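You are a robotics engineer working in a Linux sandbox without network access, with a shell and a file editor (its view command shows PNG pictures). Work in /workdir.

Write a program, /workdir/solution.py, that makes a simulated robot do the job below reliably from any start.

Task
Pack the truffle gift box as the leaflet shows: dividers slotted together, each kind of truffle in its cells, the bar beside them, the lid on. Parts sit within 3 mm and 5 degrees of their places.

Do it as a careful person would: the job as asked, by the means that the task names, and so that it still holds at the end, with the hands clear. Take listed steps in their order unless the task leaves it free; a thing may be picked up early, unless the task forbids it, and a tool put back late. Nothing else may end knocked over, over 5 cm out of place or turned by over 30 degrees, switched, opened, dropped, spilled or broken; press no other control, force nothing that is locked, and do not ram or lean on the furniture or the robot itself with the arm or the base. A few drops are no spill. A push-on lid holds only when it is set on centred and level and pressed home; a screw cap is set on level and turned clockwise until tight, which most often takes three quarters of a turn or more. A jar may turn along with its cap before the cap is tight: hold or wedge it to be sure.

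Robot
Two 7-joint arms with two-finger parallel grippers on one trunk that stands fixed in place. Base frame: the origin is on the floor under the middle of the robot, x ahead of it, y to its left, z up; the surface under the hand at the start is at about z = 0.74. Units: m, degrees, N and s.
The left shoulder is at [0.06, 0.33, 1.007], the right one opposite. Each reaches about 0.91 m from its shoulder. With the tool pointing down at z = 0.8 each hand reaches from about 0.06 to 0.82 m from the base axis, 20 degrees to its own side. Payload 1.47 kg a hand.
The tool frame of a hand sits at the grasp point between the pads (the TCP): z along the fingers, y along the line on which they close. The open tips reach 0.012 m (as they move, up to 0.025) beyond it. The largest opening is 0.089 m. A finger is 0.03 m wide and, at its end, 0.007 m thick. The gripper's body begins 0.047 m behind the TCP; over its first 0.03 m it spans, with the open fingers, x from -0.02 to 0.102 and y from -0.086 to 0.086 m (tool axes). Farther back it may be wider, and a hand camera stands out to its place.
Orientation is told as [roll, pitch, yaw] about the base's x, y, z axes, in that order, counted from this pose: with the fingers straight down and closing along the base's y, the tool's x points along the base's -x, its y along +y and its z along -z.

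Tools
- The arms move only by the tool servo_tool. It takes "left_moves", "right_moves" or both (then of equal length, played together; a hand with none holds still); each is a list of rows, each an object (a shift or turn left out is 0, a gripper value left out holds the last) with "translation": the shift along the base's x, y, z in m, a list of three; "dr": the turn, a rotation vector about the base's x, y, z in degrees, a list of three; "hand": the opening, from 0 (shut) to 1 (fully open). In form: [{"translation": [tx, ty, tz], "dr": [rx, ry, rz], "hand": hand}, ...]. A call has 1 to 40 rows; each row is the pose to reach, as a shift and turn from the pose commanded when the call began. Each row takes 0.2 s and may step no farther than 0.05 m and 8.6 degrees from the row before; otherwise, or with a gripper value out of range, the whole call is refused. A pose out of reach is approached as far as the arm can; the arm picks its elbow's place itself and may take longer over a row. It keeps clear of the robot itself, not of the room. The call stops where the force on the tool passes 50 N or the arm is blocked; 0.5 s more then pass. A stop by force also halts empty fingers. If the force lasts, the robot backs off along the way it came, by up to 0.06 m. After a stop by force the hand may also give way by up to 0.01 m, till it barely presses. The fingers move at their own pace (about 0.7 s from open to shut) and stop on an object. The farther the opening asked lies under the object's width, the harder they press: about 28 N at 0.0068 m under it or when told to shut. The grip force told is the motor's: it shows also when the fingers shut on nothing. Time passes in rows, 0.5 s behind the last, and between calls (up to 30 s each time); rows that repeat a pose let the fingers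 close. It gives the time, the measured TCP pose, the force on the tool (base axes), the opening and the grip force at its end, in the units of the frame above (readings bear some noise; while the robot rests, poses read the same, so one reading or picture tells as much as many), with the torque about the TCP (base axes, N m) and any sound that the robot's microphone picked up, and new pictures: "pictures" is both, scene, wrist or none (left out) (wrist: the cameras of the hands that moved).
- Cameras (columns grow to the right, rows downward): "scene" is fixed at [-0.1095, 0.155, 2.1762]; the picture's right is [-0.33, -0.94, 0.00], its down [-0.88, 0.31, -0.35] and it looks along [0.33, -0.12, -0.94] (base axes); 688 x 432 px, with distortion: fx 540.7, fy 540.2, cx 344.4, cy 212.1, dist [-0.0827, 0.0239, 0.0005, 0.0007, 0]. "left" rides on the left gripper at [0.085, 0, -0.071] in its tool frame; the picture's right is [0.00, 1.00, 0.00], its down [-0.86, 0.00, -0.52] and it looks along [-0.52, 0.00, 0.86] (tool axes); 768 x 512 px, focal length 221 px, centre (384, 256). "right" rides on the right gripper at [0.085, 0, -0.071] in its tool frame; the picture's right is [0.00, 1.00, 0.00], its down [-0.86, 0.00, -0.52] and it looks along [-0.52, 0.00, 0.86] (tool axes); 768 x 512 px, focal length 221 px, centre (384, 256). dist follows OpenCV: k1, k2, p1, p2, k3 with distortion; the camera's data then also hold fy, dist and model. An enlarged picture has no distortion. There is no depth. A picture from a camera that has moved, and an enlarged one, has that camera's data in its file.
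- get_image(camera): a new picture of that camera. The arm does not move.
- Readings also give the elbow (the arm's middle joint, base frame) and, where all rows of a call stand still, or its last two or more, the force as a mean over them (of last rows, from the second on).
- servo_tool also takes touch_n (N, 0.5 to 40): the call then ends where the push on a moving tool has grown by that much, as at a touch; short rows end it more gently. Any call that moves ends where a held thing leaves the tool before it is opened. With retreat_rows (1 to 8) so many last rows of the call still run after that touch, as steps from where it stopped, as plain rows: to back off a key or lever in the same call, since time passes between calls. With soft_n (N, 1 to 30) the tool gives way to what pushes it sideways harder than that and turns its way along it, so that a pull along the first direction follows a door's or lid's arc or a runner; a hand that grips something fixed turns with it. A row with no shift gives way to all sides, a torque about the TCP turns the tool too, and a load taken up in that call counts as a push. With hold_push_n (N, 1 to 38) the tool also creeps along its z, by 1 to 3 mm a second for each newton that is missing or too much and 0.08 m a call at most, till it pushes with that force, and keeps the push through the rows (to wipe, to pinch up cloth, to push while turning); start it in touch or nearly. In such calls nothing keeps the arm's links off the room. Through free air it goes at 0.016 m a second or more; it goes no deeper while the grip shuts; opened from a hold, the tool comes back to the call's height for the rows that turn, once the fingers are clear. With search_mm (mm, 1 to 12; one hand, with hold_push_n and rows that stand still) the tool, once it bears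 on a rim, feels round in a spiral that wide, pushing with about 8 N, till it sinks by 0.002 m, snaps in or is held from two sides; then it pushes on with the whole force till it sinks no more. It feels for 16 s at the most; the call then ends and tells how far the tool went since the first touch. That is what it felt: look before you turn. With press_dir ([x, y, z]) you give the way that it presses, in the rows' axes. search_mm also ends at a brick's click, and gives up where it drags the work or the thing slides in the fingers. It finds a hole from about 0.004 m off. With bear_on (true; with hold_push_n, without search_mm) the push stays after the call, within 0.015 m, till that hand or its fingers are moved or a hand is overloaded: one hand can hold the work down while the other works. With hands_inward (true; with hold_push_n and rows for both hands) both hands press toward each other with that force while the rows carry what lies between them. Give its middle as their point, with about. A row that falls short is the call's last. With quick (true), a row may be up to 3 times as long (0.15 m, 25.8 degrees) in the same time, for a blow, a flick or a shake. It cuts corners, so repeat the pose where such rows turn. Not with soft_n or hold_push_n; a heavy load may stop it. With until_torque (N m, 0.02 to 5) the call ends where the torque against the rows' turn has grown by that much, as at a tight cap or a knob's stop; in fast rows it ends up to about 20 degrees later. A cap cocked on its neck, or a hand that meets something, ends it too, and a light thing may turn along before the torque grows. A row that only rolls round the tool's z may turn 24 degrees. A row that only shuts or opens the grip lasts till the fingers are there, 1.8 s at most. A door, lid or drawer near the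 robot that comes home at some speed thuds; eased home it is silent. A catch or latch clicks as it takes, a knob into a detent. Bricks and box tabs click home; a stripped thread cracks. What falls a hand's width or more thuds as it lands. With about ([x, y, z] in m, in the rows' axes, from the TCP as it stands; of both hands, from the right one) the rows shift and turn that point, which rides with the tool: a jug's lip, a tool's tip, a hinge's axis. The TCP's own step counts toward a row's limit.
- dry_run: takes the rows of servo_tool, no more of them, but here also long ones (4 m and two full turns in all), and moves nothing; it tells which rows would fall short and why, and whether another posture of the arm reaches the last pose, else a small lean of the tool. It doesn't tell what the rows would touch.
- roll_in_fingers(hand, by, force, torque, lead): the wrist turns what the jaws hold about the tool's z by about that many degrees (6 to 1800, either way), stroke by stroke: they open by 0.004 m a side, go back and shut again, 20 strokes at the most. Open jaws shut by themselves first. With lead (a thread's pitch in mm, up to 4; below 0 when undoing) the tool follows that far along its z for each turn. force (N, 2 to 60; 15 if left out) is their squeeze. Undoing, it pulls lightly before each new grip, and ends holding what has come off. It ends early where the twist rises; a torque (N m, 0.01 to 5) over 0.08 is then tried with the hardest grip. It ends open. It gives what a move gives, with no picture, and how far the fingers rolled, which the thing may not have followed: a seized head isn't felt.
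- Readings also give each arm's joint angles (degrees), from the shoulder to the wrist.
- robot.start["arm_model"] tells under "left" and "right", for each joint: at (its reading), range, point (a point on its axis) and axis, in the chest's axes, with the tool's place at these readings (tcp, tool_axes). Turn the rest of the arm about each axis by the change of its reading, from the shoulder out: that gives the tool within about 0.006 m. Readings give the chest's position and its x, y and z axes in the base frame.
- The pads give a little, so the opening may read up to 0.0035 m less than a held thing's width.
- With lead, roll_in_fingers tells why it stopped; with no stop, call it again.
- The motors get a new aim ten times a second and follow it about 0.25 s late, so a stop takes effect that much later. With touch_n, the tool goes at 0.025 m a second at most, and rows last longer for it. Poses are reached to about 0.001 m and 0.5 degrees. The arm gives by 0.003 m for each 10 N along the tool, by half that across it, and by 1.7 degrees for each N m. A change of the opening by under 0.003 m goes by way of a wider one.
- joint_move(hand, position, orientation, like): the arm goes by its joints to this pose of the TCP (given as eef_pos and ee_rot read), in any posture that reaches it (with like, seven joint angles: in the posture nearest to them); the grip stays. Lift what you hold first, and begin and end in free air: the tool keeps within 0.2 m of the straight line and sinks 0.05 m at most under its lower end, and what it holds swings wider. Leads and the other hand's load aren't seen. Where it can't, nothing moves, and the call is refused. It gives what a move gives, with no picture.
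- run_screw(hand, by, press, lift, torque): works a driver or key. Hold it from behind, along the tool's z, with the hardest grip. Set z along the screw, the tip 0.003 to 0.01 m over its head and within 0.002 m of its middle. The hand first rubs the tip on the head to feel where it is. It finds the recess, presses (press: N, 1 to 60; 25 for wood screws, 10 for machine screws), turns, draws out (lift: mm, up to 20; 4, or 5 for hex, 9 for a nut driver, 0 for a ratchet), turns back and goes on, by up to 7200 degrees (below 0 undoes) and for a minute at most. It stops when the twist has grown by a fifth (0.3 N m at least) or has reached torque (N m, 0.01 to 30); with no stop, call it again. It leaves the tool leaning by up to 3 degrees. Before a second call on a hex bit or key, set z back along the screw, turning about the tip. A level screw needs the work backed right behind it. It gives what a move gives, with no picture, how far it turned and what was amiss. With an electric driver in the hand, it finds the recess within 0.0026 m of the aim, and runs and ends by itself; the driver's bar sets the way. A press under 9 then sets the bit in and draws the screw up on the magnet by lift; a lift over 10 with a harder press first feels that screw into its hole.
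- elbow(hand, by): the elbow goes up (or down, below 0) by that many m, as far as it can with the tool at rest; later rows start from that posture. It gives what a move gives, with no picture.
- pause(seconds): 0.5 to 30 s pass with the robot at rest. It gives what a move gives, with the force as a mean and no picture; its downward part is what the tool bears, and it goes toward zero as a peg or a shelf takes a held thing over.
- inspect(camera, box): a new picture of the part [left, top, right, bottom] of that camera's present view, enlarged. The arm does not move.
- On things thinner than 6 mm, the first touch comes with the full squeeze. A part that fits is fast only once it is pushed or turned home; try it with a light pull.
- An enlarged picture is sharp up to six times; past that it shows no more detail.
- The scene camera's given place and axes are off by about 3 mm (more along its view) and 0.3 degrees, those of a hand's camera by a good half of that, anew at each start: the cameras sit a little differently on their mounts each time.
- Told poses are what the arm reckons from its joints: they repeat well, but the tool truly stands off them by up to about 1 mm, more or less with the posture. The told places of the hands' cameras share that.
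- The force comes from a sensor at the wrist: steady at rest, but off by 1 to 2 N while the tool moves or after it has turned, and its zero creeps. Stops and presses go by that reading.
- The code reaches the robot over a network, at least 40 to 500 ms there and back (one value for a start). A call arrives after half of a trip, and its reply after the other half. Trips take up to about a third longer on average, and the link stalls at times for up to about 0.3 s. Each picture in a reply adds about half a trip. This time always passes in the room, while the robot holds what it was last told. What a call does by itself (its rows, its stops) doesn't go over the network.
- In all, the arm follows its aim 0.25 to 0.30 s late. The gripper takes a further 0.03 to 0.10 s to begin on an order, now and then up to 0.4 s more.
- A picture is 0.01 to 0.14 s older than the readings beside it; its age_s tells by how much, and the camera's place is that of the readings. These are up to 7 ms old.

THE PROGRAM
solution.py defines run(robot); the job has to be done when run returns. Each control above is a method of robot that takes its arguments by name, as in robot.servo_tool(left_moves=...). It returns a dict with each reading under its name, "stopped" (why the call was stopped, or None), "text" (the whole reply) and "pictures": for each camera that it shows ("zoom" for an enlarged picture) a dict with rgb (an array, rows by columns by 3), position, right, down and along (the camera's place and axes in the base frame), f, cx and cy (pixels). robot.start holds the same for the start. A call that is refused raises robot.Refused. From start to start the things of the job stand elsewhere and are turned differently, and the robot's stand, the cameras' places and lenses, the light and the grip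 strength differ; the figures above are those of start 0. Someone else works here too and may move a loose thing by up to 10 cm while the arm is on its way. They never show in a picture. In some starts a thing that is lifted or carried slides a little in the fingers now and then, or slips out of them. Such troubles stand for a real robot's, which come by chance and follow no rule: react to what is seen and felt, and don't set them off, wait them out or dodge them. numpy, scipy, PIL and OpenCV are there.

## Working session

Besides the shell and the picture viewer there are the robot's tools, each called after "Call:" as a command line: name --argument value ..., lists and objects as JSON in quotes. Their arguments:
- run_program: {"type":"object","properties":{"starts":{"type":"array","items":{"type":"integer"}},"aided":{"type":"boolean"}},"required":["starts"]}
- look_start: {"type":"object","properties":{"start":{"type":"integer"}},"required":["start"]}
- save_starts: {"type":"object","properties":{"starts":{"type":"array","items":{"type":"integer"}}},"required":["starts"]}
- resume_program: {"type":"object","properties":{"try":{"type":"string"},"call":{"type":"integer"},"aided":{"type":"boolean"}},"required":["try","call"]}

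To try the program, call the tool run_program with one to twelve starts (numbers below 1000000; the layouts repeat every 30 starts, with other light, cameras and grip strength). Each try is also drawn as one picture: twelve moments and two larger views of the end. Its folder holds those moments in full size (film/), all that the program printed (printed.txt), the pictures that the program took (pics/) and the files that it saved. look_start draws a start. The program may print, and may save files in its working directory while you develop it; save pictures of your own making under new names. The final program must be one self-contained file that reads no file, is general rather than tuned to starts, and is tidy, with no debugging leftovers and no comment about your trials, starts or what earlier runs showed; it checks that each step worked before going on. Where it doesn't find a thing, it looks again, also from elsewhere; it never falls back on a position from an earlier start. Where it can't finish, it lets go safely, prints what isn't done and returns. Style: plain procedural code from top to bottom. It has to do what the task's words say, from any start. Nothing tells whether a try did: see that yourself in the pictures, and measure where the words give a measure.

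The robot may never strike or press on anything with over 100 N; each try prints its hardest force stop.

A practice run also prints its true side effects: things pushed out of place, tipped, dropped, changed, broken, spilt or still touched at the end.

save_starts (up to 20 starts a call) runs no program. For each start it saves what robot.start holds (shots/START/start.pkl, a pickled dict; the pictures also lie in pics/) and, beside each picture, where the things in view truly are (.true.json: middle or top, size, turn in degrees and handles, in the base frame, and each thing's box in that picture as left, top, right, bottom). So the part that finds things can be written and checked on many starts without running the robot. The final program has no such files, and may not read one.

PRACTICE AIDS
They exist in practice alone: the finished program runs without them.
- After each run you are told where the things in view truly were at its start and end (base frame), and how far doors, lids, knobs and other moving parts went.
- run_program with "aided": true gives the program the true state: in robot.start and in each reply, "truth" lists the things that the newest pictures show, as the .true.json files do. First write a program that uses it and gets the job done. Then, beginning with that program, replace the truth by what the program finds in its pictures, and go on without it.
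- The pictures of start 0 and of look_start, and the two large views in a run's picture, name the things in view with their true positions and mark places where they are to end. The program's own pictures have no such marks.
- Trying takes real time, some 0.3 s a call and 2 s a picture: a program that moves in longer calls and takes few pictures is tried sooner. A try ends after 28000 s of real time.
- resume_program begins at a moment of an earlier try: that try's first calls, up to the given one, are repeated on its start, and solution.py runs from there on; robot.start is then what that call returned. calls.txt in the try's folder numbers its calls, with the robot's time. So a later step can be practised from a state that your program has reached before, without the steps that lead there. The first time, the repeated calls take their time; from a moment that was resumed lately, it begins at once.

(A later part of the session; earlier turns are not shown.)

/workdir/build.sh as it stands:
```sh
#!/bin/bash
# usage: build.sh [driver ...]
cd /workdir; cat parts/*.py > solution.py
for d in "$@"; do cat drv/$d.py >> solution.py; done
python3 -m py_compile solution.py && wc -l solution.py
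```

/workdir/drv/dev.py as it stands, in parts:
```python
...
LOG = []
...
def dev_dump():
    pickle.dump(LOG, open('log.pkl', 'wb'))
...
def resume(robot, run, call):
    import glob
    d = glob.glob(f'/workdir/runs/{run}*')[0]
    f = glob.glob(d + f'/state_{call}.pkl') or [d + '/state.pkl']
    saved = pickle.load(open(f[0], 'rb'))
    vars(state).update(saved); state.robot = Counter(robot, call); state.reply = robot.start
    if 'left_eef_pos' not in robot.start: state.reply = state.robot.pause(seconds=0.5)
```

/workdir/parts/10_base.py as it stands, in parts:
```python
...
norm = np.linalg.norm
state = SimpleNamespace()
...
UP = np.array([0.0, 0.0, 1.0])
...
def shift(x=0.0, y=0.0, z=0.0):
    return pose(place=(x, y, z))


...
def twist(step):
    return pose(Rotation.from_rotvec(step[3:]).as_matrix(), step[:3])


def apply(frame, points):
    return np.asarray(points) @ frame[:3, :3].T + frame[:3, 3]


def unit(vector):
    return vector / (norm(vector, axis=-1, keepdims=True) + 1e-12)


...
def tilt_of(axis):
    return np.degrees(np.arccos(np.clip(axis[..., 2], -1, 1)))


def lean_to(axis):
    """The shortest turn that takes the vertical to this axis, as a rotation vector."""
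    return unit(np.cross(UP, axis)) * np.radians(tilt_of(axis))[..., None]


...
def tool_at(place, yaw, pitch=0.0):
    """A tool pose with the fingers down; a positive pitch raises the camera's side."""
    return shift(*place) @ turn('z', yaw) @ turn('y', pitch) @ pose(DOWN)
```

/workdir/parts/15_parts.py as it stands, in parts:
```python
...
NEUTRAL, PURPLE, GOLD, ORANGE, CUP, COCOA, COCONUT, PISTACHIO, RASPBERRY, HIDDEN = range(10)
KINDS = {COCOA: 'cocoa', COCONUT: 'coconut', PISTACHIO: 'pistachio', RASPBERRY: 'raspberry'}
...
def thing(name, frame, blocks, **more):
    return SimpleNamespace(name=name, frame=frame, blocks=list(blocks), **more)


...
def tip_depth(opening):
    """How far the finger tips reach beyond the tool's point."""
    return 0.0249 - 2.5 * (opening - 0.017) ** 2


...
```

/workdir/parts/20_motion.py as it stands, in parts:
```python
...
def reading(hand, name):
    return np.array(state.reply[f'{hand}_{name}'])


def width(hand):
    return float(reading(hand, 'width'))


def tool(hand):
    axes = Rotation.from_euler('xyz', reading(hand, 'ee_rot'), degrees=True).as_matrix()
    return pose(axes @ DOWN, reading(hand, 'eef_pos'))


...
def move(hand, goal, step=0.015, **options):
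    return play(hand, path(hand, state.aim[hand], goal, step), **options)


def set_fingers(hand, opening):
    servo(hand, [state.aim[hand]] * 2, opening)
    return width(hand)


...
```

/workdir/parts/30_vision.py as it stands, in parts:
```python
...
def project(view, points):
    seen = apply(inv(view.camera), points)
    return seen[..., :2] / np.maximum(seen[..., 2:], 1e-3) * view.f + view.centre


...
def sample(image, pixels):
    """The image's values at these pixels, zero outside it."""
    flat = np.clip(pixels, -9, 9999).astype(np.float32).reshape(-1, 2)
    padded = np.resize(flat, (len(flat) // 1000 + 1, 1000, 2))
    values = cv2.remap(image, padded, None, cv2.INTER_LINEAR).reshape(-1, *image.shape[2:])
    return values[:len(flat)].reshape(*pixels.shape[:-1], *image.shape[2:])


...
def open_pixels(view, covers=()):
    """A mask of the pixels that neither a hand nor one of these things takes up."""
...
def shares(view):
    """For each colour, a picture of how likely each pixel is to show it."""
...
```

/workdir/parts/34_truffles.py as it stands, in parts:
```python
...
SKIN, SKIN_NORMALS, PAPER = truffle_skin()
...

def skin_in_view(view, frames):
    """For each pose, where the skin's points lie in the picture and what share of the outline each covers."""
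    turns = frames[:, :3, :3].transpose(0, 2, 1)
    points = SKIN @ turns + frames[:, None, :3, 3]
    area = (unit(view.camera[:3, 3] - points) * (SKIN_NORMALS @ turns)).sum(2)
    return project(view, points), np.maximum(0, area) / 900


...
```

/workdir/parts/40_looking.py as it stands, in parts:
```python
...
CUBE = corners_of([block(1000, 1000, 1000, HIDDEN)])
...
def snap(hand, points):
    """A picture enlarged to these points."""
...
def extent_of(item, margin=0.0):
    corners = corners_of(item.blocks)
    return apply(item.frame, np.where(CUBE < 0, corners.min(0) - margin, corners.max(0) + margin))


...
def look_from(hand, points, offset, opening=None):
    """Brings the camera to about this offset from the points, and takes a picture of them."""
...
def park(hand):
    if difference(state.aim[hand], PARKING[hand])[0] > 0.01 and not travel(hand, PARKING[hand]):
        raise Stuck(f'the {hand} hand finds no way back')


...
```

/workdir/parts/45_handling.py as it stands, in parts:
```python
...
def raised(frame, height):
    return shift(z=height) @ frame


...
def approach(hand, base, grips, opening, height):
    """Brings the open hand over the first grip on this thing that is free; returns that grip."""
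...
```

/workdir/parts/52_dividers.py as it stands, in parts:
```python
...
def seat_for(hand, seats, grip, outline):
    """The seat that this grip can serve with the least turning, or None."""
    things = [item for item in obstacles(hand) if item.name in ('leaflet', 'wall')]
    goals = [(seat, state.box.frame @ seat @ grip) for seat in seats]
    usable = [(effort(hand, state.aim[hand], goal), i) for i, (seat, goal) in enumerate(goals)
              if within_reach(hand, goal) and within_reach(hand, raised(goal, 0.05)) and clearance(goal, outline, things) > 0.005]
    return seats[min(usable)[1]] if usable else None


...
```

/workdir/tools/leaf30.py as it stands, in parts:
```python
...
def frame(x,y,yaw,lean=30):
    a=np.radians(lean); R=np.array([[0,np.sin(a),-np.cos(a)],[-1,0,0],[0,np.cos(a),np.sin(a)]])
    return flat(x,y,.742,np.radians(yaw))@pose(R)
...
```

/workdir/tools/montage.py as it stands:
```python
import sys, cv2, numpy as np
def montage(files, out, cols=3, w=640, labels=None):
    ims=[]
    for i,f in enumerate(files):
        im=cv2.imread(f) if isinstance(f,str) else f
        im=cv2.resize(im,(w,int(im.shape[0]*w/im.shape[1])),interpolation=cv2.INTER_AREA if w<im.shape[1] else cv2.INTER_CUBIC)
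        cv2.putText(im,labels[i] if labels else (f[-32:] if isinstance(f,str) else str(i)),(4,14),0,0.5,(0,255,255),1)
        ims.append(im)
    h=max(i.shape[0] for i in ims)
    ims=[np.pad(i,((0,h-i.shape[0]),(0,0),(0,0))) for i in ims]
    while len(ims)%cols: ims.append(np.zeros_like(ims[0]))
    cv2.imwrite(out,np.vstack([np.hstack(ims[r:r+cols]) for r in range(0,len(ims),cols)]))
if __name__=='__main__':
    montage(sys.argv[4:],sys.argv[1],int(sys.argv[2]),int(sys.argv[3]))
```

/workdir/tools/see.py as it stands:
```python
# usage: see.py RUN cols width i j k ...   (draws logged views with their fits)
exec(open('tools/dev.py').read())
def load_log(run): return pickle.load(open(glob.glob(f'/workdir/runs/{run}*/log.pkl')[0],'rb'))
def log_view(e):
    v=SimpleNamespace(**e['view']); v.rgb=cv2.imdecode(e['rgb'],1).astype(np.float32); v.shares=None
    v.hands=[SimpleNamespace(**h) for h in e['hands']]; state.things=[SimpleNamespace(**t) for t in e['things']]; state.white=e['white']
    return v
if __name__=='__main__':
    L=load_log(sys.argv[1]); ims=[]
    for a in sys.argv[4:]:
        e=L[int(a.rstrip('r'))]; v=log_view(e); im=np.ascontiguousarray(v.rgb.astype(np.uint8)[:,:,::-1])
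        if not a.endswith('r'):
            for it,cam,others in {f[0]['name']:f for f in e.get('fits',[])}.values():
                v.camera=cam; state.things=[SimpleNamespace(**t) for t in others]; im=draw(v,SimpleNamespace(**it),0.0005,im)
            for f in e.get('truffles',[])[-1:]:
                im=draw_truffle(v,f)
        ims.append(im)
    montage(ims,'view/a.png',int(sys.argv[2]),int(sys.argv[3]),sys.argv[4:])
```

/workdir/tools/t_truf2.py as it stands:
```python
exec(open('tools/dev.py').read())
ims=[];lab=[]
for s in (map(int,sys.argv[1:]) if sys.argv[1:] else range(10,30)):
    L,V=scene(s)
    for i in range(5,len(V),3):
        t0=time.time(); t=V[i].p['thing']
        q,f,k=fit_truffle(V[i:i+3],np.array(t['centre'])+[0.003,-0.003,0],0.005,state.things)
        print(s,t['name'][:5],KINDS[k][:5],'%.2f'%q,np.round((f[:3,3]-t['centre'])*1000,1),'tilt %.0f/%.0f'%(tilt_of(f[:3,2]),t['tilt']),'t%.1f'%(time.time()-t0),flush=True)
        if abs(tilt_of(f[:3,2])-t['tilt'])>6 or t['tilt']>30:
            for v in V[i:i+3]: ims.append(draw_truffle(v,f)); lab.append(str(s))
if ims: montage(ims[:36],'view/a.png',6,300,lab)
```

```bash
cd /workdir && sed -i "s/return SimpleNamespace(name=name, frame=frame/return SimpleNamespace(identity=object(), name=name, frame=frame/" parts/15_parts.py && sed -i "s/and clearance(goal, outline, things) > 0.005\]/and clearance(goal, outline, things, 0) > 0.005]/" parts/52_dividers.py && python3 - <<'E'
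s=open('drv/dev.py').read()
s=s.replace("    vars(state).update(saved);","    for t in saved['things']:\n        if not hasattr(t,'identity'): d0=dict(vars(t)); vars(t).clear(); t.identity=object(); vars(t).update(d0)\n    vars(state).update(saved);")
open('drv/dev.py','w').write(s)
E
./build.sh dev e4
```

```text
1077 solution.py
```

Call:
resume_program --try "012_start0" --call 70

```text
start 0: the program ran to its end; ended at 292 s after 106 calls; force stops 0; side effects: none; picture: runs/014_start0/film.png
truly, at the start (base frame, m): gift box middle [0.428, 0.042, 0.753], turned -92.0 degrees; short card divider middle [0.529, 0.298, 0.755], turned -71.0 degrees; short card divider middle [0.56, 0.308, 0.755], turned -71.0 degrees; short card divider middle [0.591, 0.319, 0.755], turned -71.0 degrees; short card divider middle [0.623, 0.329, 0.755], turned -71.0 degrees; long card divider middle [0.654, 0.339, 0.755], turned -71.0 degrees; long card divider middle [0.685, 0.349, 0.755], turned -71.0 degrees; cocoa truffle middle [0.303, -0.117, 0.756], turned 0.0 degrees; cocoa truffle middle [0.407, -0.174, 0.762], turned 47.0 degrees; cocoa truffle middle [0.475, -0.153, 0.762], turned 3.0 degrees; coconut truffle middle [0.276, -0.238, 0.756], turned -112.0 degrees; coconut truffle middle [0.397, -0.263, 0.762], turned 150.0 degrees; coconut truffle middle [0.47, -0.237, 0.762], turned 22.0 degrees; pistachio truffle middle [0.295, -0.357, 0.76], turned 22.0 degrees; pistachio truffle middle [0.405, -0.317, 0.762], turned -90.0 degrees; pistachio truffle middle [0.469, -0.317, 0.762], turned -90.0 degrees
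truly, at the end (base frame, m): gift box middle [0.429, 0.04, 0.753], turned -92.0 degrees; short card divider middle [0.431, 0.107, 0.755], turned 178.0 degrees; short card divider middle [0.429, 0.058, 0.755], turned 178.0 degrees; short card divider middle [0.428, 0.009, 0.755], turned 178.0 degrees; short card divider middle [0.426, -0.04, 0.755], turned 178.0 degrees; long card divider middle [0.454, 0.051, 0.755], turned -92.0 degrees; long card divider middle [0.405, 0.054, 0.755], turned -92.0 degrees; cocoa truffle middle [0.303, -0.117, 0.756], turned 0.0 degrees; cocoa truffle middle [0.407, -0.174, 0.762], turned 47.0 degrees; cocoa truffle middle [0.475, -0.153, 0.762], turned 3.0 degrees; coconut truffle middle [0.276, -0.238, 0.756], turned -112.0 degrees; coconut truffle middle [0.47, -0.237, 0.762], turned 22.0 degrees; pistachio truffle middle [0.469, -0.317, 0.762], turned -90.0 degrees; raspberry truffle middle [0.481, -0.369, 0.762], turned -179.0 degrees; wrapped chocolate bar middle [0.625, -0.29, 0.754], turned -119.0 degrees; gift box lid middle [0.368, 0.327, 0.769], turned -82.0 degrees
5, 41, 107] 
  fit box [7, 8] 0.88 (-0.1 -1.0 0.1 | 0.1 -0.1 0.0)
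  fit divider [7, 8] 0.97 (-1.7 0.2 1.1 | 0.1 0.5 0.2)
left over 0.0007700347042928143 [ 0.1 -0.1  0.7] [ 0.02  0.07 -0.01] stopped in row 9 (left hand): the force on the tool changed by as much as was asked; the commanded pose now lies on the row's line, as far along as the tool got
  fit box [9, 10] 0.88 (-0.2 -0.0 -0.0 | 0.0 0.0 0.1)
  fit divider [9, 10] 0.98 (-0.3 0.5 0.3 | 0.8 -0.0 0.1)
== divider 2 call 108 t 171.9 cpu 5
  fit rack [11] 0.94 (0.2 -0.1 -0.1 | 0.0 0.0 0.0)
picked [0.5922, 0.3171, 0.81] [-0.5, -0.1, -71.4] F [0.0, 0.0, -0.2] w 0.0028 25.1 j [11, 24, -10, 113, 6, 44, 106] 
  fit box [12, 13] 0.91 (-0.2 -0.3 0.0 | -0.0 -0.0 -0.0)
  fit divider [12, 13] 0.96 (-1.5 -0.3 0.4 | 0.2 0.5 0.2)
left over 0.00011568013801448824 [-0.8  1.4  4.9] [-0.04  0.14 -0.02] None
  fit box [14, 15] 0.88 (0.9 0.7 -0.1 | 0.0 -0.1 0.2)
  fit divider [14, 15] 0.79 (-3.9 0.7 0.4 | 1.5 0.2 0.2)
== divider 3 call 125 t 199.7 cpu 8
  fit rack [16] 0.95 (-0.0 -0.1 -0.2 | 0.0 0.0 0.0)
picked [0.6221, 0.3276, 0.8094] [-0.3, -0.1, -71.3] F [0.4, 0.0, 0.0] w 0.0028 24.9 j [6, 29, -7, 105, 5, 46, 106] 
  fit box [17, 18] 0.87 (0.1 -0.3 0.0 | -0.1 0.1 0.0)
  fit divider [17, 18] 0.90 (-1.4 0.1 0.7 | 0.5 0.5 0.1)
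left over 0.0003685631276354557 [-0.9  0.7  3.7] [ 0.   -0.03  0.  ] None
  fit box [19, 20] 0.87 (0.6 0.2 -0.2 | 0.0 -0.0 0.2)
  fit divider [19, 20] 0.80 (-4.2 0.0 0.6 | -0.5 0.1 0.1)
== divider 4 call 142 t 230.0 cpu 11
  fit rack [21] 0.94 (-0.3 -0.5 -0.3 | -0.0 0.0 0.1)
picked [0.6592, 0.32, 0.8095] [-0.2, 0.1, -71.2] F [-0.4, -0.1, -0.4] w 0.0028 24.7 j [8, 35, -8, 95, 6, 50, 106] 
  fit box [22, 23] 0.77 (0.7 0.4 0.7 | 0.1 -0.0 -0.1)
  fit divider [22, 23] 1.00 (0.9 -0.1 1.5 | 0.1 -0.4 0.1)
left over 0.000817091621863142 [-1.4  0.8  5.4] [ 0.2   0.02 -0.02] None
  fit box [24, 25] 0.86 (-0.0 -0.1 0.3 | 0.0 0.1 0.0)
  fit divider [24, 25] 0.95 (0.9 0.3 0.4 | -0.6 0.0 0.3)
== divider 5 call 159 t 261.3 cpu 13
  fit rack [26] 0.89 (0.0 -0.1 0.0 | -0.0 0.0 0.1)
picked [0.6899, 0.331, 0.809] [2.5, -0.1, -71.1] F [-0.1, 0.0, -0.1] w 0.0028 25.4 j [7, 40, -9, 89, 7, 50, 105] 
  fit box [27, 28] 0.87 (-0.2 0.1 0.0 | -0.0 0.0 0.0)
  fit divider [27, 28] 0.96 (0.9 -0.2 1.8 | -0.5 -0.3 0.1)
left over 0.0009576373248742598 [-1.4  1.1  6.3] [0.08 0.   0.  ] None
  fit box [29, 30] 0.93 (-0.1 0.5 -0.2 | -0.0 0.0 -0.0)
  fit divider [29, 30] 0.97 (0.5 0.4 0.5 | -0.2 0.0 0.4)
== done call 176 t 291.4 cpu 16
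```

```bash
cd /workdir && head -n 12 runs/014_start0/printed.txt | cut -c1-170; python3 tools/see.py 014 3 640 12 13 14 15 27 28
```

```text
== divider 0 call 73 t 112.6 cpu 0
  fit rack [1] 0.87 (-0.1 0.2 -0.5 | -0.1 -0.1 -0.1)
picked [0.529, 0.2967, 0.8097] [-0.2, 0.2, 108.4] F [-0.1, 0.0, -0.3] w 0.0028 24.6 j [15, 14, -11, 128, 4, 38, -71] 
  fit box [2, 3] 0.90 (0.5 0.9 0.6 | -0.1 0.0 -0.1)
  fit divider [2, 3] 0.84 (-1.2 0.6 -0.1 | -0.7 0.3 0.4)
left over -0.0005527122198723594 [ 0.1 -0.2  0.5] [ 0.   -0.02  0.01] stopped in row 9 (left hand): the force on the tool changed by as much as was asked; the commanded p
  fit box [4, 5] 0.92 (-0.4 0.4 -0.5 | -0.0 -0.1 -0.1)
  fit divider [4, 5] 0.97 (0.4 0.7 0.6 | 1.6 0.0 0.1)
== divider 1 call 90 t 137.7 cpu 3
  fit rack [6] 0.94 (0.7 0.1 0.3 | 0.0 0.0 -0.1)
picked [0.5599, 0.3071, 0.8098] [-0.5, -0.2, -71.4] F [0.3, 0.1, 0.1] w 0.0028 24.4 j [11, 19, -9, 120, 5, 41, 107] 
  fit box [7, 8] 0.88 (-0.1 -1.0 0.1 | 0.1 -0.1 0.0)
```

View /workdir/view/a.png

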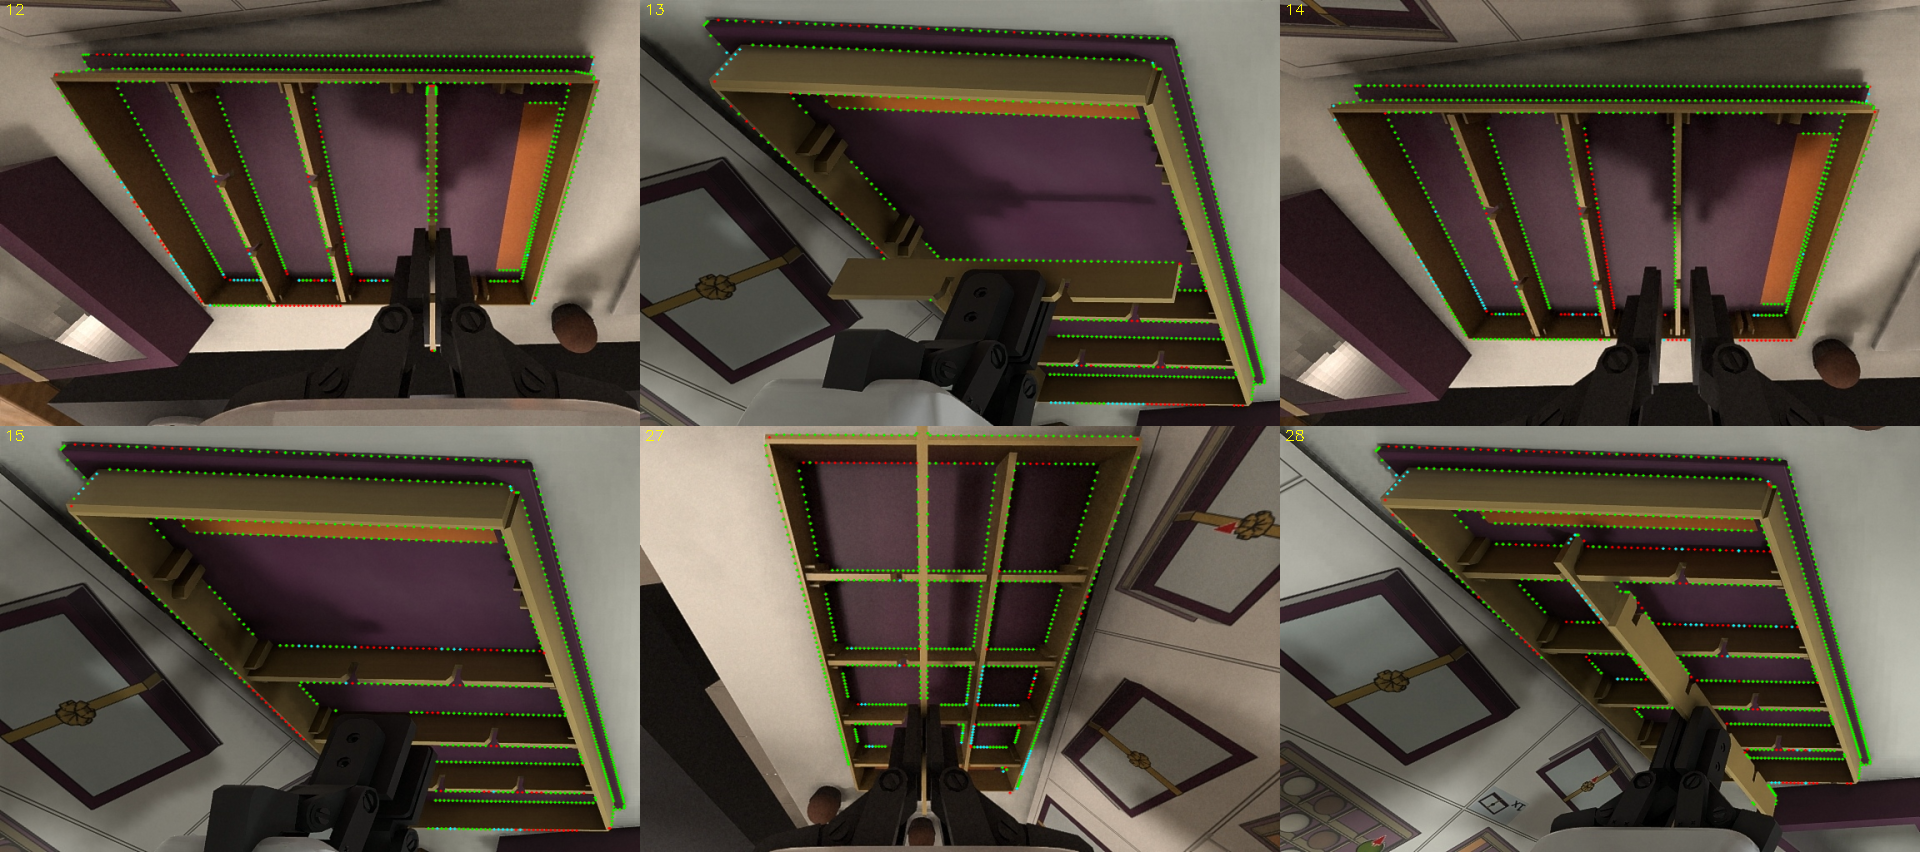

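```bash
cd /workdir && head -n 2 runs/014_start0/calls.txt; tail -n 1 runs/014_start0/calls.txt
cat > parts/54_truffles.py <<'E'


# ---------------------------------------------------------------- truffles

TRUFFLE_OPENING = 0.041
TRUFFLE_SIDES = ([-0.09, -0.03, 0.15], [0.02, 0.08, 0.15], [0.02, -0.07, 0.15])


def covers_of(hand):
    return [item for item in state.things if item.name == 'leaflet']


def look_at_truffle(hand, truffle, sides):
    return [look_from(hand, extent_of(truffle, 0.012), side, TRUFFLE_OPENING) for side in sides]
E
cat >> drv/dev.py <<'E'
_fit_truffle = fit_truffle
def fit_truffle(views, guess, *a, **k):
    q, f, kind = _fit_truffle(views, guess, *a, **k)
    print('  truffle', [v.index for v in views], KINDS[kind], '%.2f' % q, np.round(f[:3, 3] * 1000, 1), np.round((f[:3, 3] - guess) * 1000, 1), 'tilt %.0f' % tilt_of(f[:3, 2]))
    for v in views: LOG[v.index].setdefault('truffles', []).append(f)
    return q, f, kind
E
cat > drv/e5.py <<'E'
def run(robot):
    try:
        resume(robot, '014', 176)
        park('left'); h='right'
        t = min([t for t in state.things if t.name=='truffle'], key=lambda t: norm(t.frame[:2,3]-[0.475,-0.153]))
        V = look_at_truffle(h, t, TRUFFLE_SIDES)
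        q, t.frame, kind = fit_truffle(V, t.frame[:3,3], 0.005)
        c = t.frame[:3,3]; t.frame = shift(*c)
        tip = tip_depth(0.031)
        g = approach(h, t, [tool_at((0,0,tip+0.003), y) for y in (90,120,150,180)], TRUFFLE_OPENING, 0.045)
        V = [snap(h, extent_of(t, 0.012))] + V
        fit_truffle(V[:1], c, 0.003); fit_truffle(V, c, 0.003)
        for d in (9, 6, 4, 2, 0, -3, -6):
            goal = raised(t.frame @ g, d/1000 - 0.003)
            move(h, goal, step=0.005)
            out=[]
            for w in (0.030, 0.026, 0.022):
                set_fingers(h, w); out.append((width(h), float(reading(h,'grip_force')), reading(h,'wrist_force').tolist()))
                if out[-1][1] > 12: break
            print(d, out)
            move(h, raised(goal, 0.02), step=0.004); print('   lifted', width(h), reading(h,'grip_force'), reading(h,'wrist_force'))
            v = snap(h, apply(tool(h), [0,0,tip+d/1000]) + CUBE*0.03)
            move(h, goal, step=0.004); set_fingers(h, TRUFFLE_OPENING)
        move(h, raised(goal, 0.05)); V=[snap(h, extent_of(t, 0.012))]; fit_truffle(V, c, 0.003)
    finally:
        dev_dump()
E
./build.sh dev e5
```

```text
1 1.7 s servo_tool
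2 3.2 s servo_tool
176 292.0 s inspect
1112 solution.py
```

Call:
resume_program --try "014_start0" --call 176

```text
start 0: the program ran to its end; ended at 387 s after 68 calls; force stops 0; side effects: none; picture: runs/015_start0/film.png
truly, at the start (base frame, m): gift box middle [0.428, 0.042, 0.753], turned -92.0 degrees; short card divider middle [0.529, 0.298, 0.755], turned -71.0 degrees; short card divider middle [0.56, 0.308, 0.755], turned -71.0 degrees; short card divider middle [0.591, 0.319, 0.755], turned -71.0 degrees; short card divider middle [0.623, 0.329, 0.755], turned -71.0 degrees; long card divider middle [0.654, 0.339, 0.755], turned -71.0 degrees; long card divider middle [0.685, 0.349, 0.755], turned -71.0 degrees; cocoa truffle middle [0.303, -0.117, 0.756], turned 0.0 degrees; cocoa truffle middle [0.407, -0.174, 0.762], turned 47.0 degrees; cocoa truffle middle [0.475, -0.153, 0.762], turned 3.0 degrees; coconut truffle middle [0.276, -0.238, 0.756], turned -112.0 degrees; coconut truffle middle [0.397, -0.263, 0.762], turned 150.0 degrees; coconut truffle middle [0.47, -0.237, 0.762], turned 22.0 degrees; pistachio truffle middle [0.295, -0.357, 0.76], turned 22.0 degrees; pistachio truffle middle [0.405, -0.317, 0.762], turned -90.0 degrees; pistachio truffle middle [0.469, -0.317, 0.762], turned -90.0 degrees
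truly, at the end (base frame, m): gift box middle [0.429, 0.04, 0.753], turned -92.0 degrees; short card divider middle [0.431, 0.107, 0.755], turned 178.0 degrees; short card divider middle [0.429, 0.058, 0.755], turned 178.0 degrees; short card divider middle [0.428, 0.009, 0.755], turned 178.0 degrees; short card divider middle [0.426, -0.04, 0.755], turned 178.0 degrees; long card divider middle [0.454, 0.051, 0.755], turned -92.0 degrees; long card divider middle [0.405, 0.054, 0.755], turned -92.0 degrees; cocoa truffle middle [0.303, -0.117, 0.756], turned 0.0 degrees; cocoa truffle middle [0.407, -0.174, 0.762], turned 47.0 degrees; cocoa truffle middle [0.475, -0.153, 0.762], turned 7.0 degrees; coconut truffle middle [0.276, -0.238, 0.756], turned -112.0 degrees; coconut truffle middle [0.397, -0.263, 0.762], turned 150.0 degrees; coconut truffle middle [0.47, -0.237, 0.762], turned 22.0 degrees; pistachio truffle middle [0.295, -0.357, 0.76], turned 22.0 degrees; pistachio truffle middle [0.405, -0.317, 0.762], turned -90.0 degrees; pistachio truffle middle [0.469, -0.317, 0.762], turned -90.0 degrees
  truffle [0, 1, 2] cocoa 0.70 [ 474.6 -152.1  762.7] [0.6 2.9 2.7] tilt 2
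  truffle [3] cocoa 0.75 [ 474.2 -143.8  747.6] [ -0.3   8.3 -15. ] tilt 5
  truffle [3, 0, 1, 2] cocoa 0.69 [ 474.6 -152.1  762.5] [-0.   0.1 -0.2] tilt 2
9 [(0.0297, 0.2, [-0.6, -1.0, 1.1]), (0.0255, 0.1, [-0.7, -1.0, 1.0]), (0.0235, 2.9, [-0.5, -0.8, 1.1])]
  STOP 195 stopped in row 3 (right hand): the held thing left the tool; the commanded pose is now the measured one
   lifted 0.0216 0.2 [-0.5 -1.   1.2]
6 [(0.03, 0.0, [-0.6, -1.3, 1.0]), (0.0272, 2.3, [-0.6, -1.0, 1.0]), (0.0272, 17.7, [-0.7, -1.1, 1.2])]
   lifted 0.0272 17.3 [-0.4 -1.   0.6]
4 [(0.03, 0.2, [-0.5, -1.0, 1.1]), (0.0297, 11.8, [-0.6, -1.0, 1.2]), (0.0288, 24.6, [-0.5, -1.3, 1.8])]
   lifted 0.026 13.7 [-0.6 -1.   0.8]
2 [(0.0311, 2.1, [-0.5, -1.0, 1.2]), (0.0311, 16.7, [-0.4, -1.1, 1.1])]
   lifted 0.0311 17.1 [-0.5 -1.1  0.8]
0 [(0.0311, 2.7, [-0.5, -1.0, 1.0]), (0.0311, 16.7, [-0.5, -1.0, 0.9])]
   lifted 0.0311 17.0 [-0.8 -1.   0.7]
-3 [(0.0319, 4.1, [-0.7, -1.0, 1.1]), (0.0319, 16.7, [-0.7, -0.9, 1.2])]
   lifted 0.0319 17.1 [-0.8 -1.   0.7]
-6 [(0.0328, 7.6, [-0.4, -1.3, 1.0]), (0.0328, 20.9, [-0.4, -1.1, 1.1])]
   lifted 0.0328 21.3 [-0.4 -0.9  0.7]
  truffle [11] cocoa 0.74 [ 473.7 -145.9  750.2] [ -0.8   6.3 -12.5] tilt 3
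```

```bash
cd /workdir && python3 - <<'E'
s=open('parts/34_truffles.py').read()
a=s.index('def skin_in_view')
s=s[:a]+'''def skin_in_view(view, frames, distance):
    """For each pose, where the skin's points lie in the picture and what share of the outline each covers."""
    turns = frames[:, :3, :3].transpose(0, 2, 1)
    points = SKIN @ turns + frames[:, None, :3, 3]
    area = (unit(view.camera[:3, 3] - points) * (SKIN_NORMALS @ turns)).sum(2)
    nearness = distance / norm(frames[:, :3, 3] - view.camera[:3, 3], axis=1)
    return project(view, points), np.maximum(0, area) * nearness[:, None] ** 2 / 900


def fit_truffle(views, guess, spread, covers=()):
    """The pose and kind of truffle that best explain the colours near the guess, and a score up to 1."""
    votes, distances = [], [norm(guess - view.camera[:3, 3]) for view in views]
    for view, distance in zip(views, distances):
        ball, paper = shares(view)[COCOA:].sum(0), shares(view)[CUP]
        vote = np.dstack([2 * ball + paper - 1, 2 * paper + ball - 1]) * open_pixels(view, covers)[..., None]
        votes.append(cv2.GaussianBlur(np.float32(vote), (0, 0), max(1, 0.0005 * view.f / distance)))
    chance = np.random.default_rng(0)
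    mean, scatter = np.append(guess, 0.3 * UP), np.diag([*spread, 1, 1, 1]) ** 2
    for count in [900] + [150] * 15:
        trials = chance.multivariate_normal(mean, scatter, count)
        trials[:, 3:] = unit(trials[:, 3:])
        frames = np.tile(np.eye(4), (count, 1, 1))
        frames[:, :3, :3], frames[:, :3, 3] = Rotation.from_rotvec(lean_to(trials[:, 3:])).as_matrix(), trials[:, :3]
        scores = 0
        for view, vote, distance in zip(views, votes, distances):
            pixels, area = skin_in_view(view, frames, distance)
            found = sample(vote, pixels)
            scores = scores + (area * np.where(PAPER, found[..., 1], found[..., 0])).sum(1) / len(views)
        elite = trials[np.argsort(-scores)[:25]]
        mean, scatter = elite.mean(0), 0.2 * scatter + np.cov(elite.T)
    frame = twist(np.append(mean[:3], lean_to(unit(mean[3:]))))
    seen = [(view, *skin_in_view(view, frame[None], 1)) for view in views]
    weights = {kind: sum((sample(shares(view)[kind], pixels) * area * ~PAPER).sum() for view, pixels, area in seen)
               for kind in KINDS}
    return scores.max(), frame, max(weights, key=weights.get)
'''
open('parts/34_truffles.py','w').write(s)
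s=open('tools/t_truf2.py').read().replace(",0.005,state.things)",",[0.005,0.005,0.004],state.things[:1])")
open('tools/t_truf2.py','w').write(s)
E
python3 tools/t_truf2.py 10 11 13 14 > /tmp/o1 & python3 tools/t_truf2.py 22 23 25 29; wait; cat /tmp/o1; python3 tools/see.py 015 4 480 0 3 7 11
```

```text
22 cocoa cocoa 0.74 [1.8 1.1 4.7] tilt 14/17 t1.0
22 cocoa cocoa 0.67 [2.2 0.6 4.1] tilt 90/90 t0.9
22 pista pista 0.74 [1.8 0.7 4.2] tilt 16/18 t0.9
22 pista pista 0.86 [2.4 0.9 5.1] tilt 72/74 t1.0
23 cocon cocon 0.66 [-0.1  1.4 -0.8] tilt 73/74 t0.9
23 cocoa cocoa 0.73 [-1.   1.2 -0.6] tilt 3/0 t0.9
23 cocon cocon 0.52 [-0.5  0.9 -0.3] tilt 2/0 t0.9
23 pista pista 0.73 [-0.9  0.9 -0.6] tilt 7/0 t0.9
25 cocon cocon 0.66 [-0.7 -0.6 -1.1] tilt 72/74 t0.9
25 cocon cocon 0.51 [ 0.9 -0.7 -0.8] tilt 17/17 t0.9
25 cocoa cocoa 0.74 [ 0.1 -0.9 -0.9] tilt 1/0 t1.0
25 cocon cocon 0.39 [ 0.4 -1.  -0.9] tilt 3/0 t1.0
29 cocoa cocoa 0.76 [0.6 3.2 3.8] tilt 74/74 t0.9
29 cocon cocon 0.31 [0.7 2.3 4.4] tilt 20/17 t0.9
29 cocoa cocoa 0.73 [0.3 3.1 4.5] tilt 3/0 t0.9
29 cocon cocon 0.36 [0.4 3.3 5.4] tilt 4/0 t0.9
10 pista pista 0.79 [-0.2 -0.8 -1. ] tilt 148/149 t1.0
10 cocoa cocoa 0.74 [-0.4 -0.3  0.5] tilt 3/0 t1.0
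10 cocon cocon 0.42 [-0.4  0.   0.5] tilt 4/0 t1.0
10 pista pista 0.75 [-0.6 -0.4 -0.2] tilt 4/0 t1.0
11 cocoa cocoa 0.71 [ 2.2 -1.6 -2.4] tilt 74/74 t0.9
11 pista pista 0.82 [ 1.3 -1.7 -1.9] tilt 71/74 t1.0
11 cocoa cocoa 0.72 [ 1.7 -2.3 -1.8] tilt 2/0 t1.0
11 cocon cocon 0.47 [ 1.7 -2.  -2.1] tilt 5/0 t1.0
13 pista pista 0.80 [0.7 1.7 1.1] tilt 15/19 t1.0
13 cocoa cocoa 0.74 [1.1 1.7 1.8] tilt 2/0 t1.0
13 cocon cocon 0.44 [1.1 1.8 2. ] tilt 1/0 t1.0
13 pista pista 0.75 [1.  1.7 1.4] tilt 4/0 t1.0
14 cocoa cocoa 0.81 [0.7 1.  0.6] tilt 76/74 t0.9
14 cocon cocon 0.48 [0.1 1.4 0.7] tilt 16/17 t1.0
14 cocoa cocoa 0.72 [1.  1.6 1.5] tilt 4/0 t0.9
14 cocon cocon 0.41 [0.8 0.7 1.3] tilt 5/0 t1.0
```

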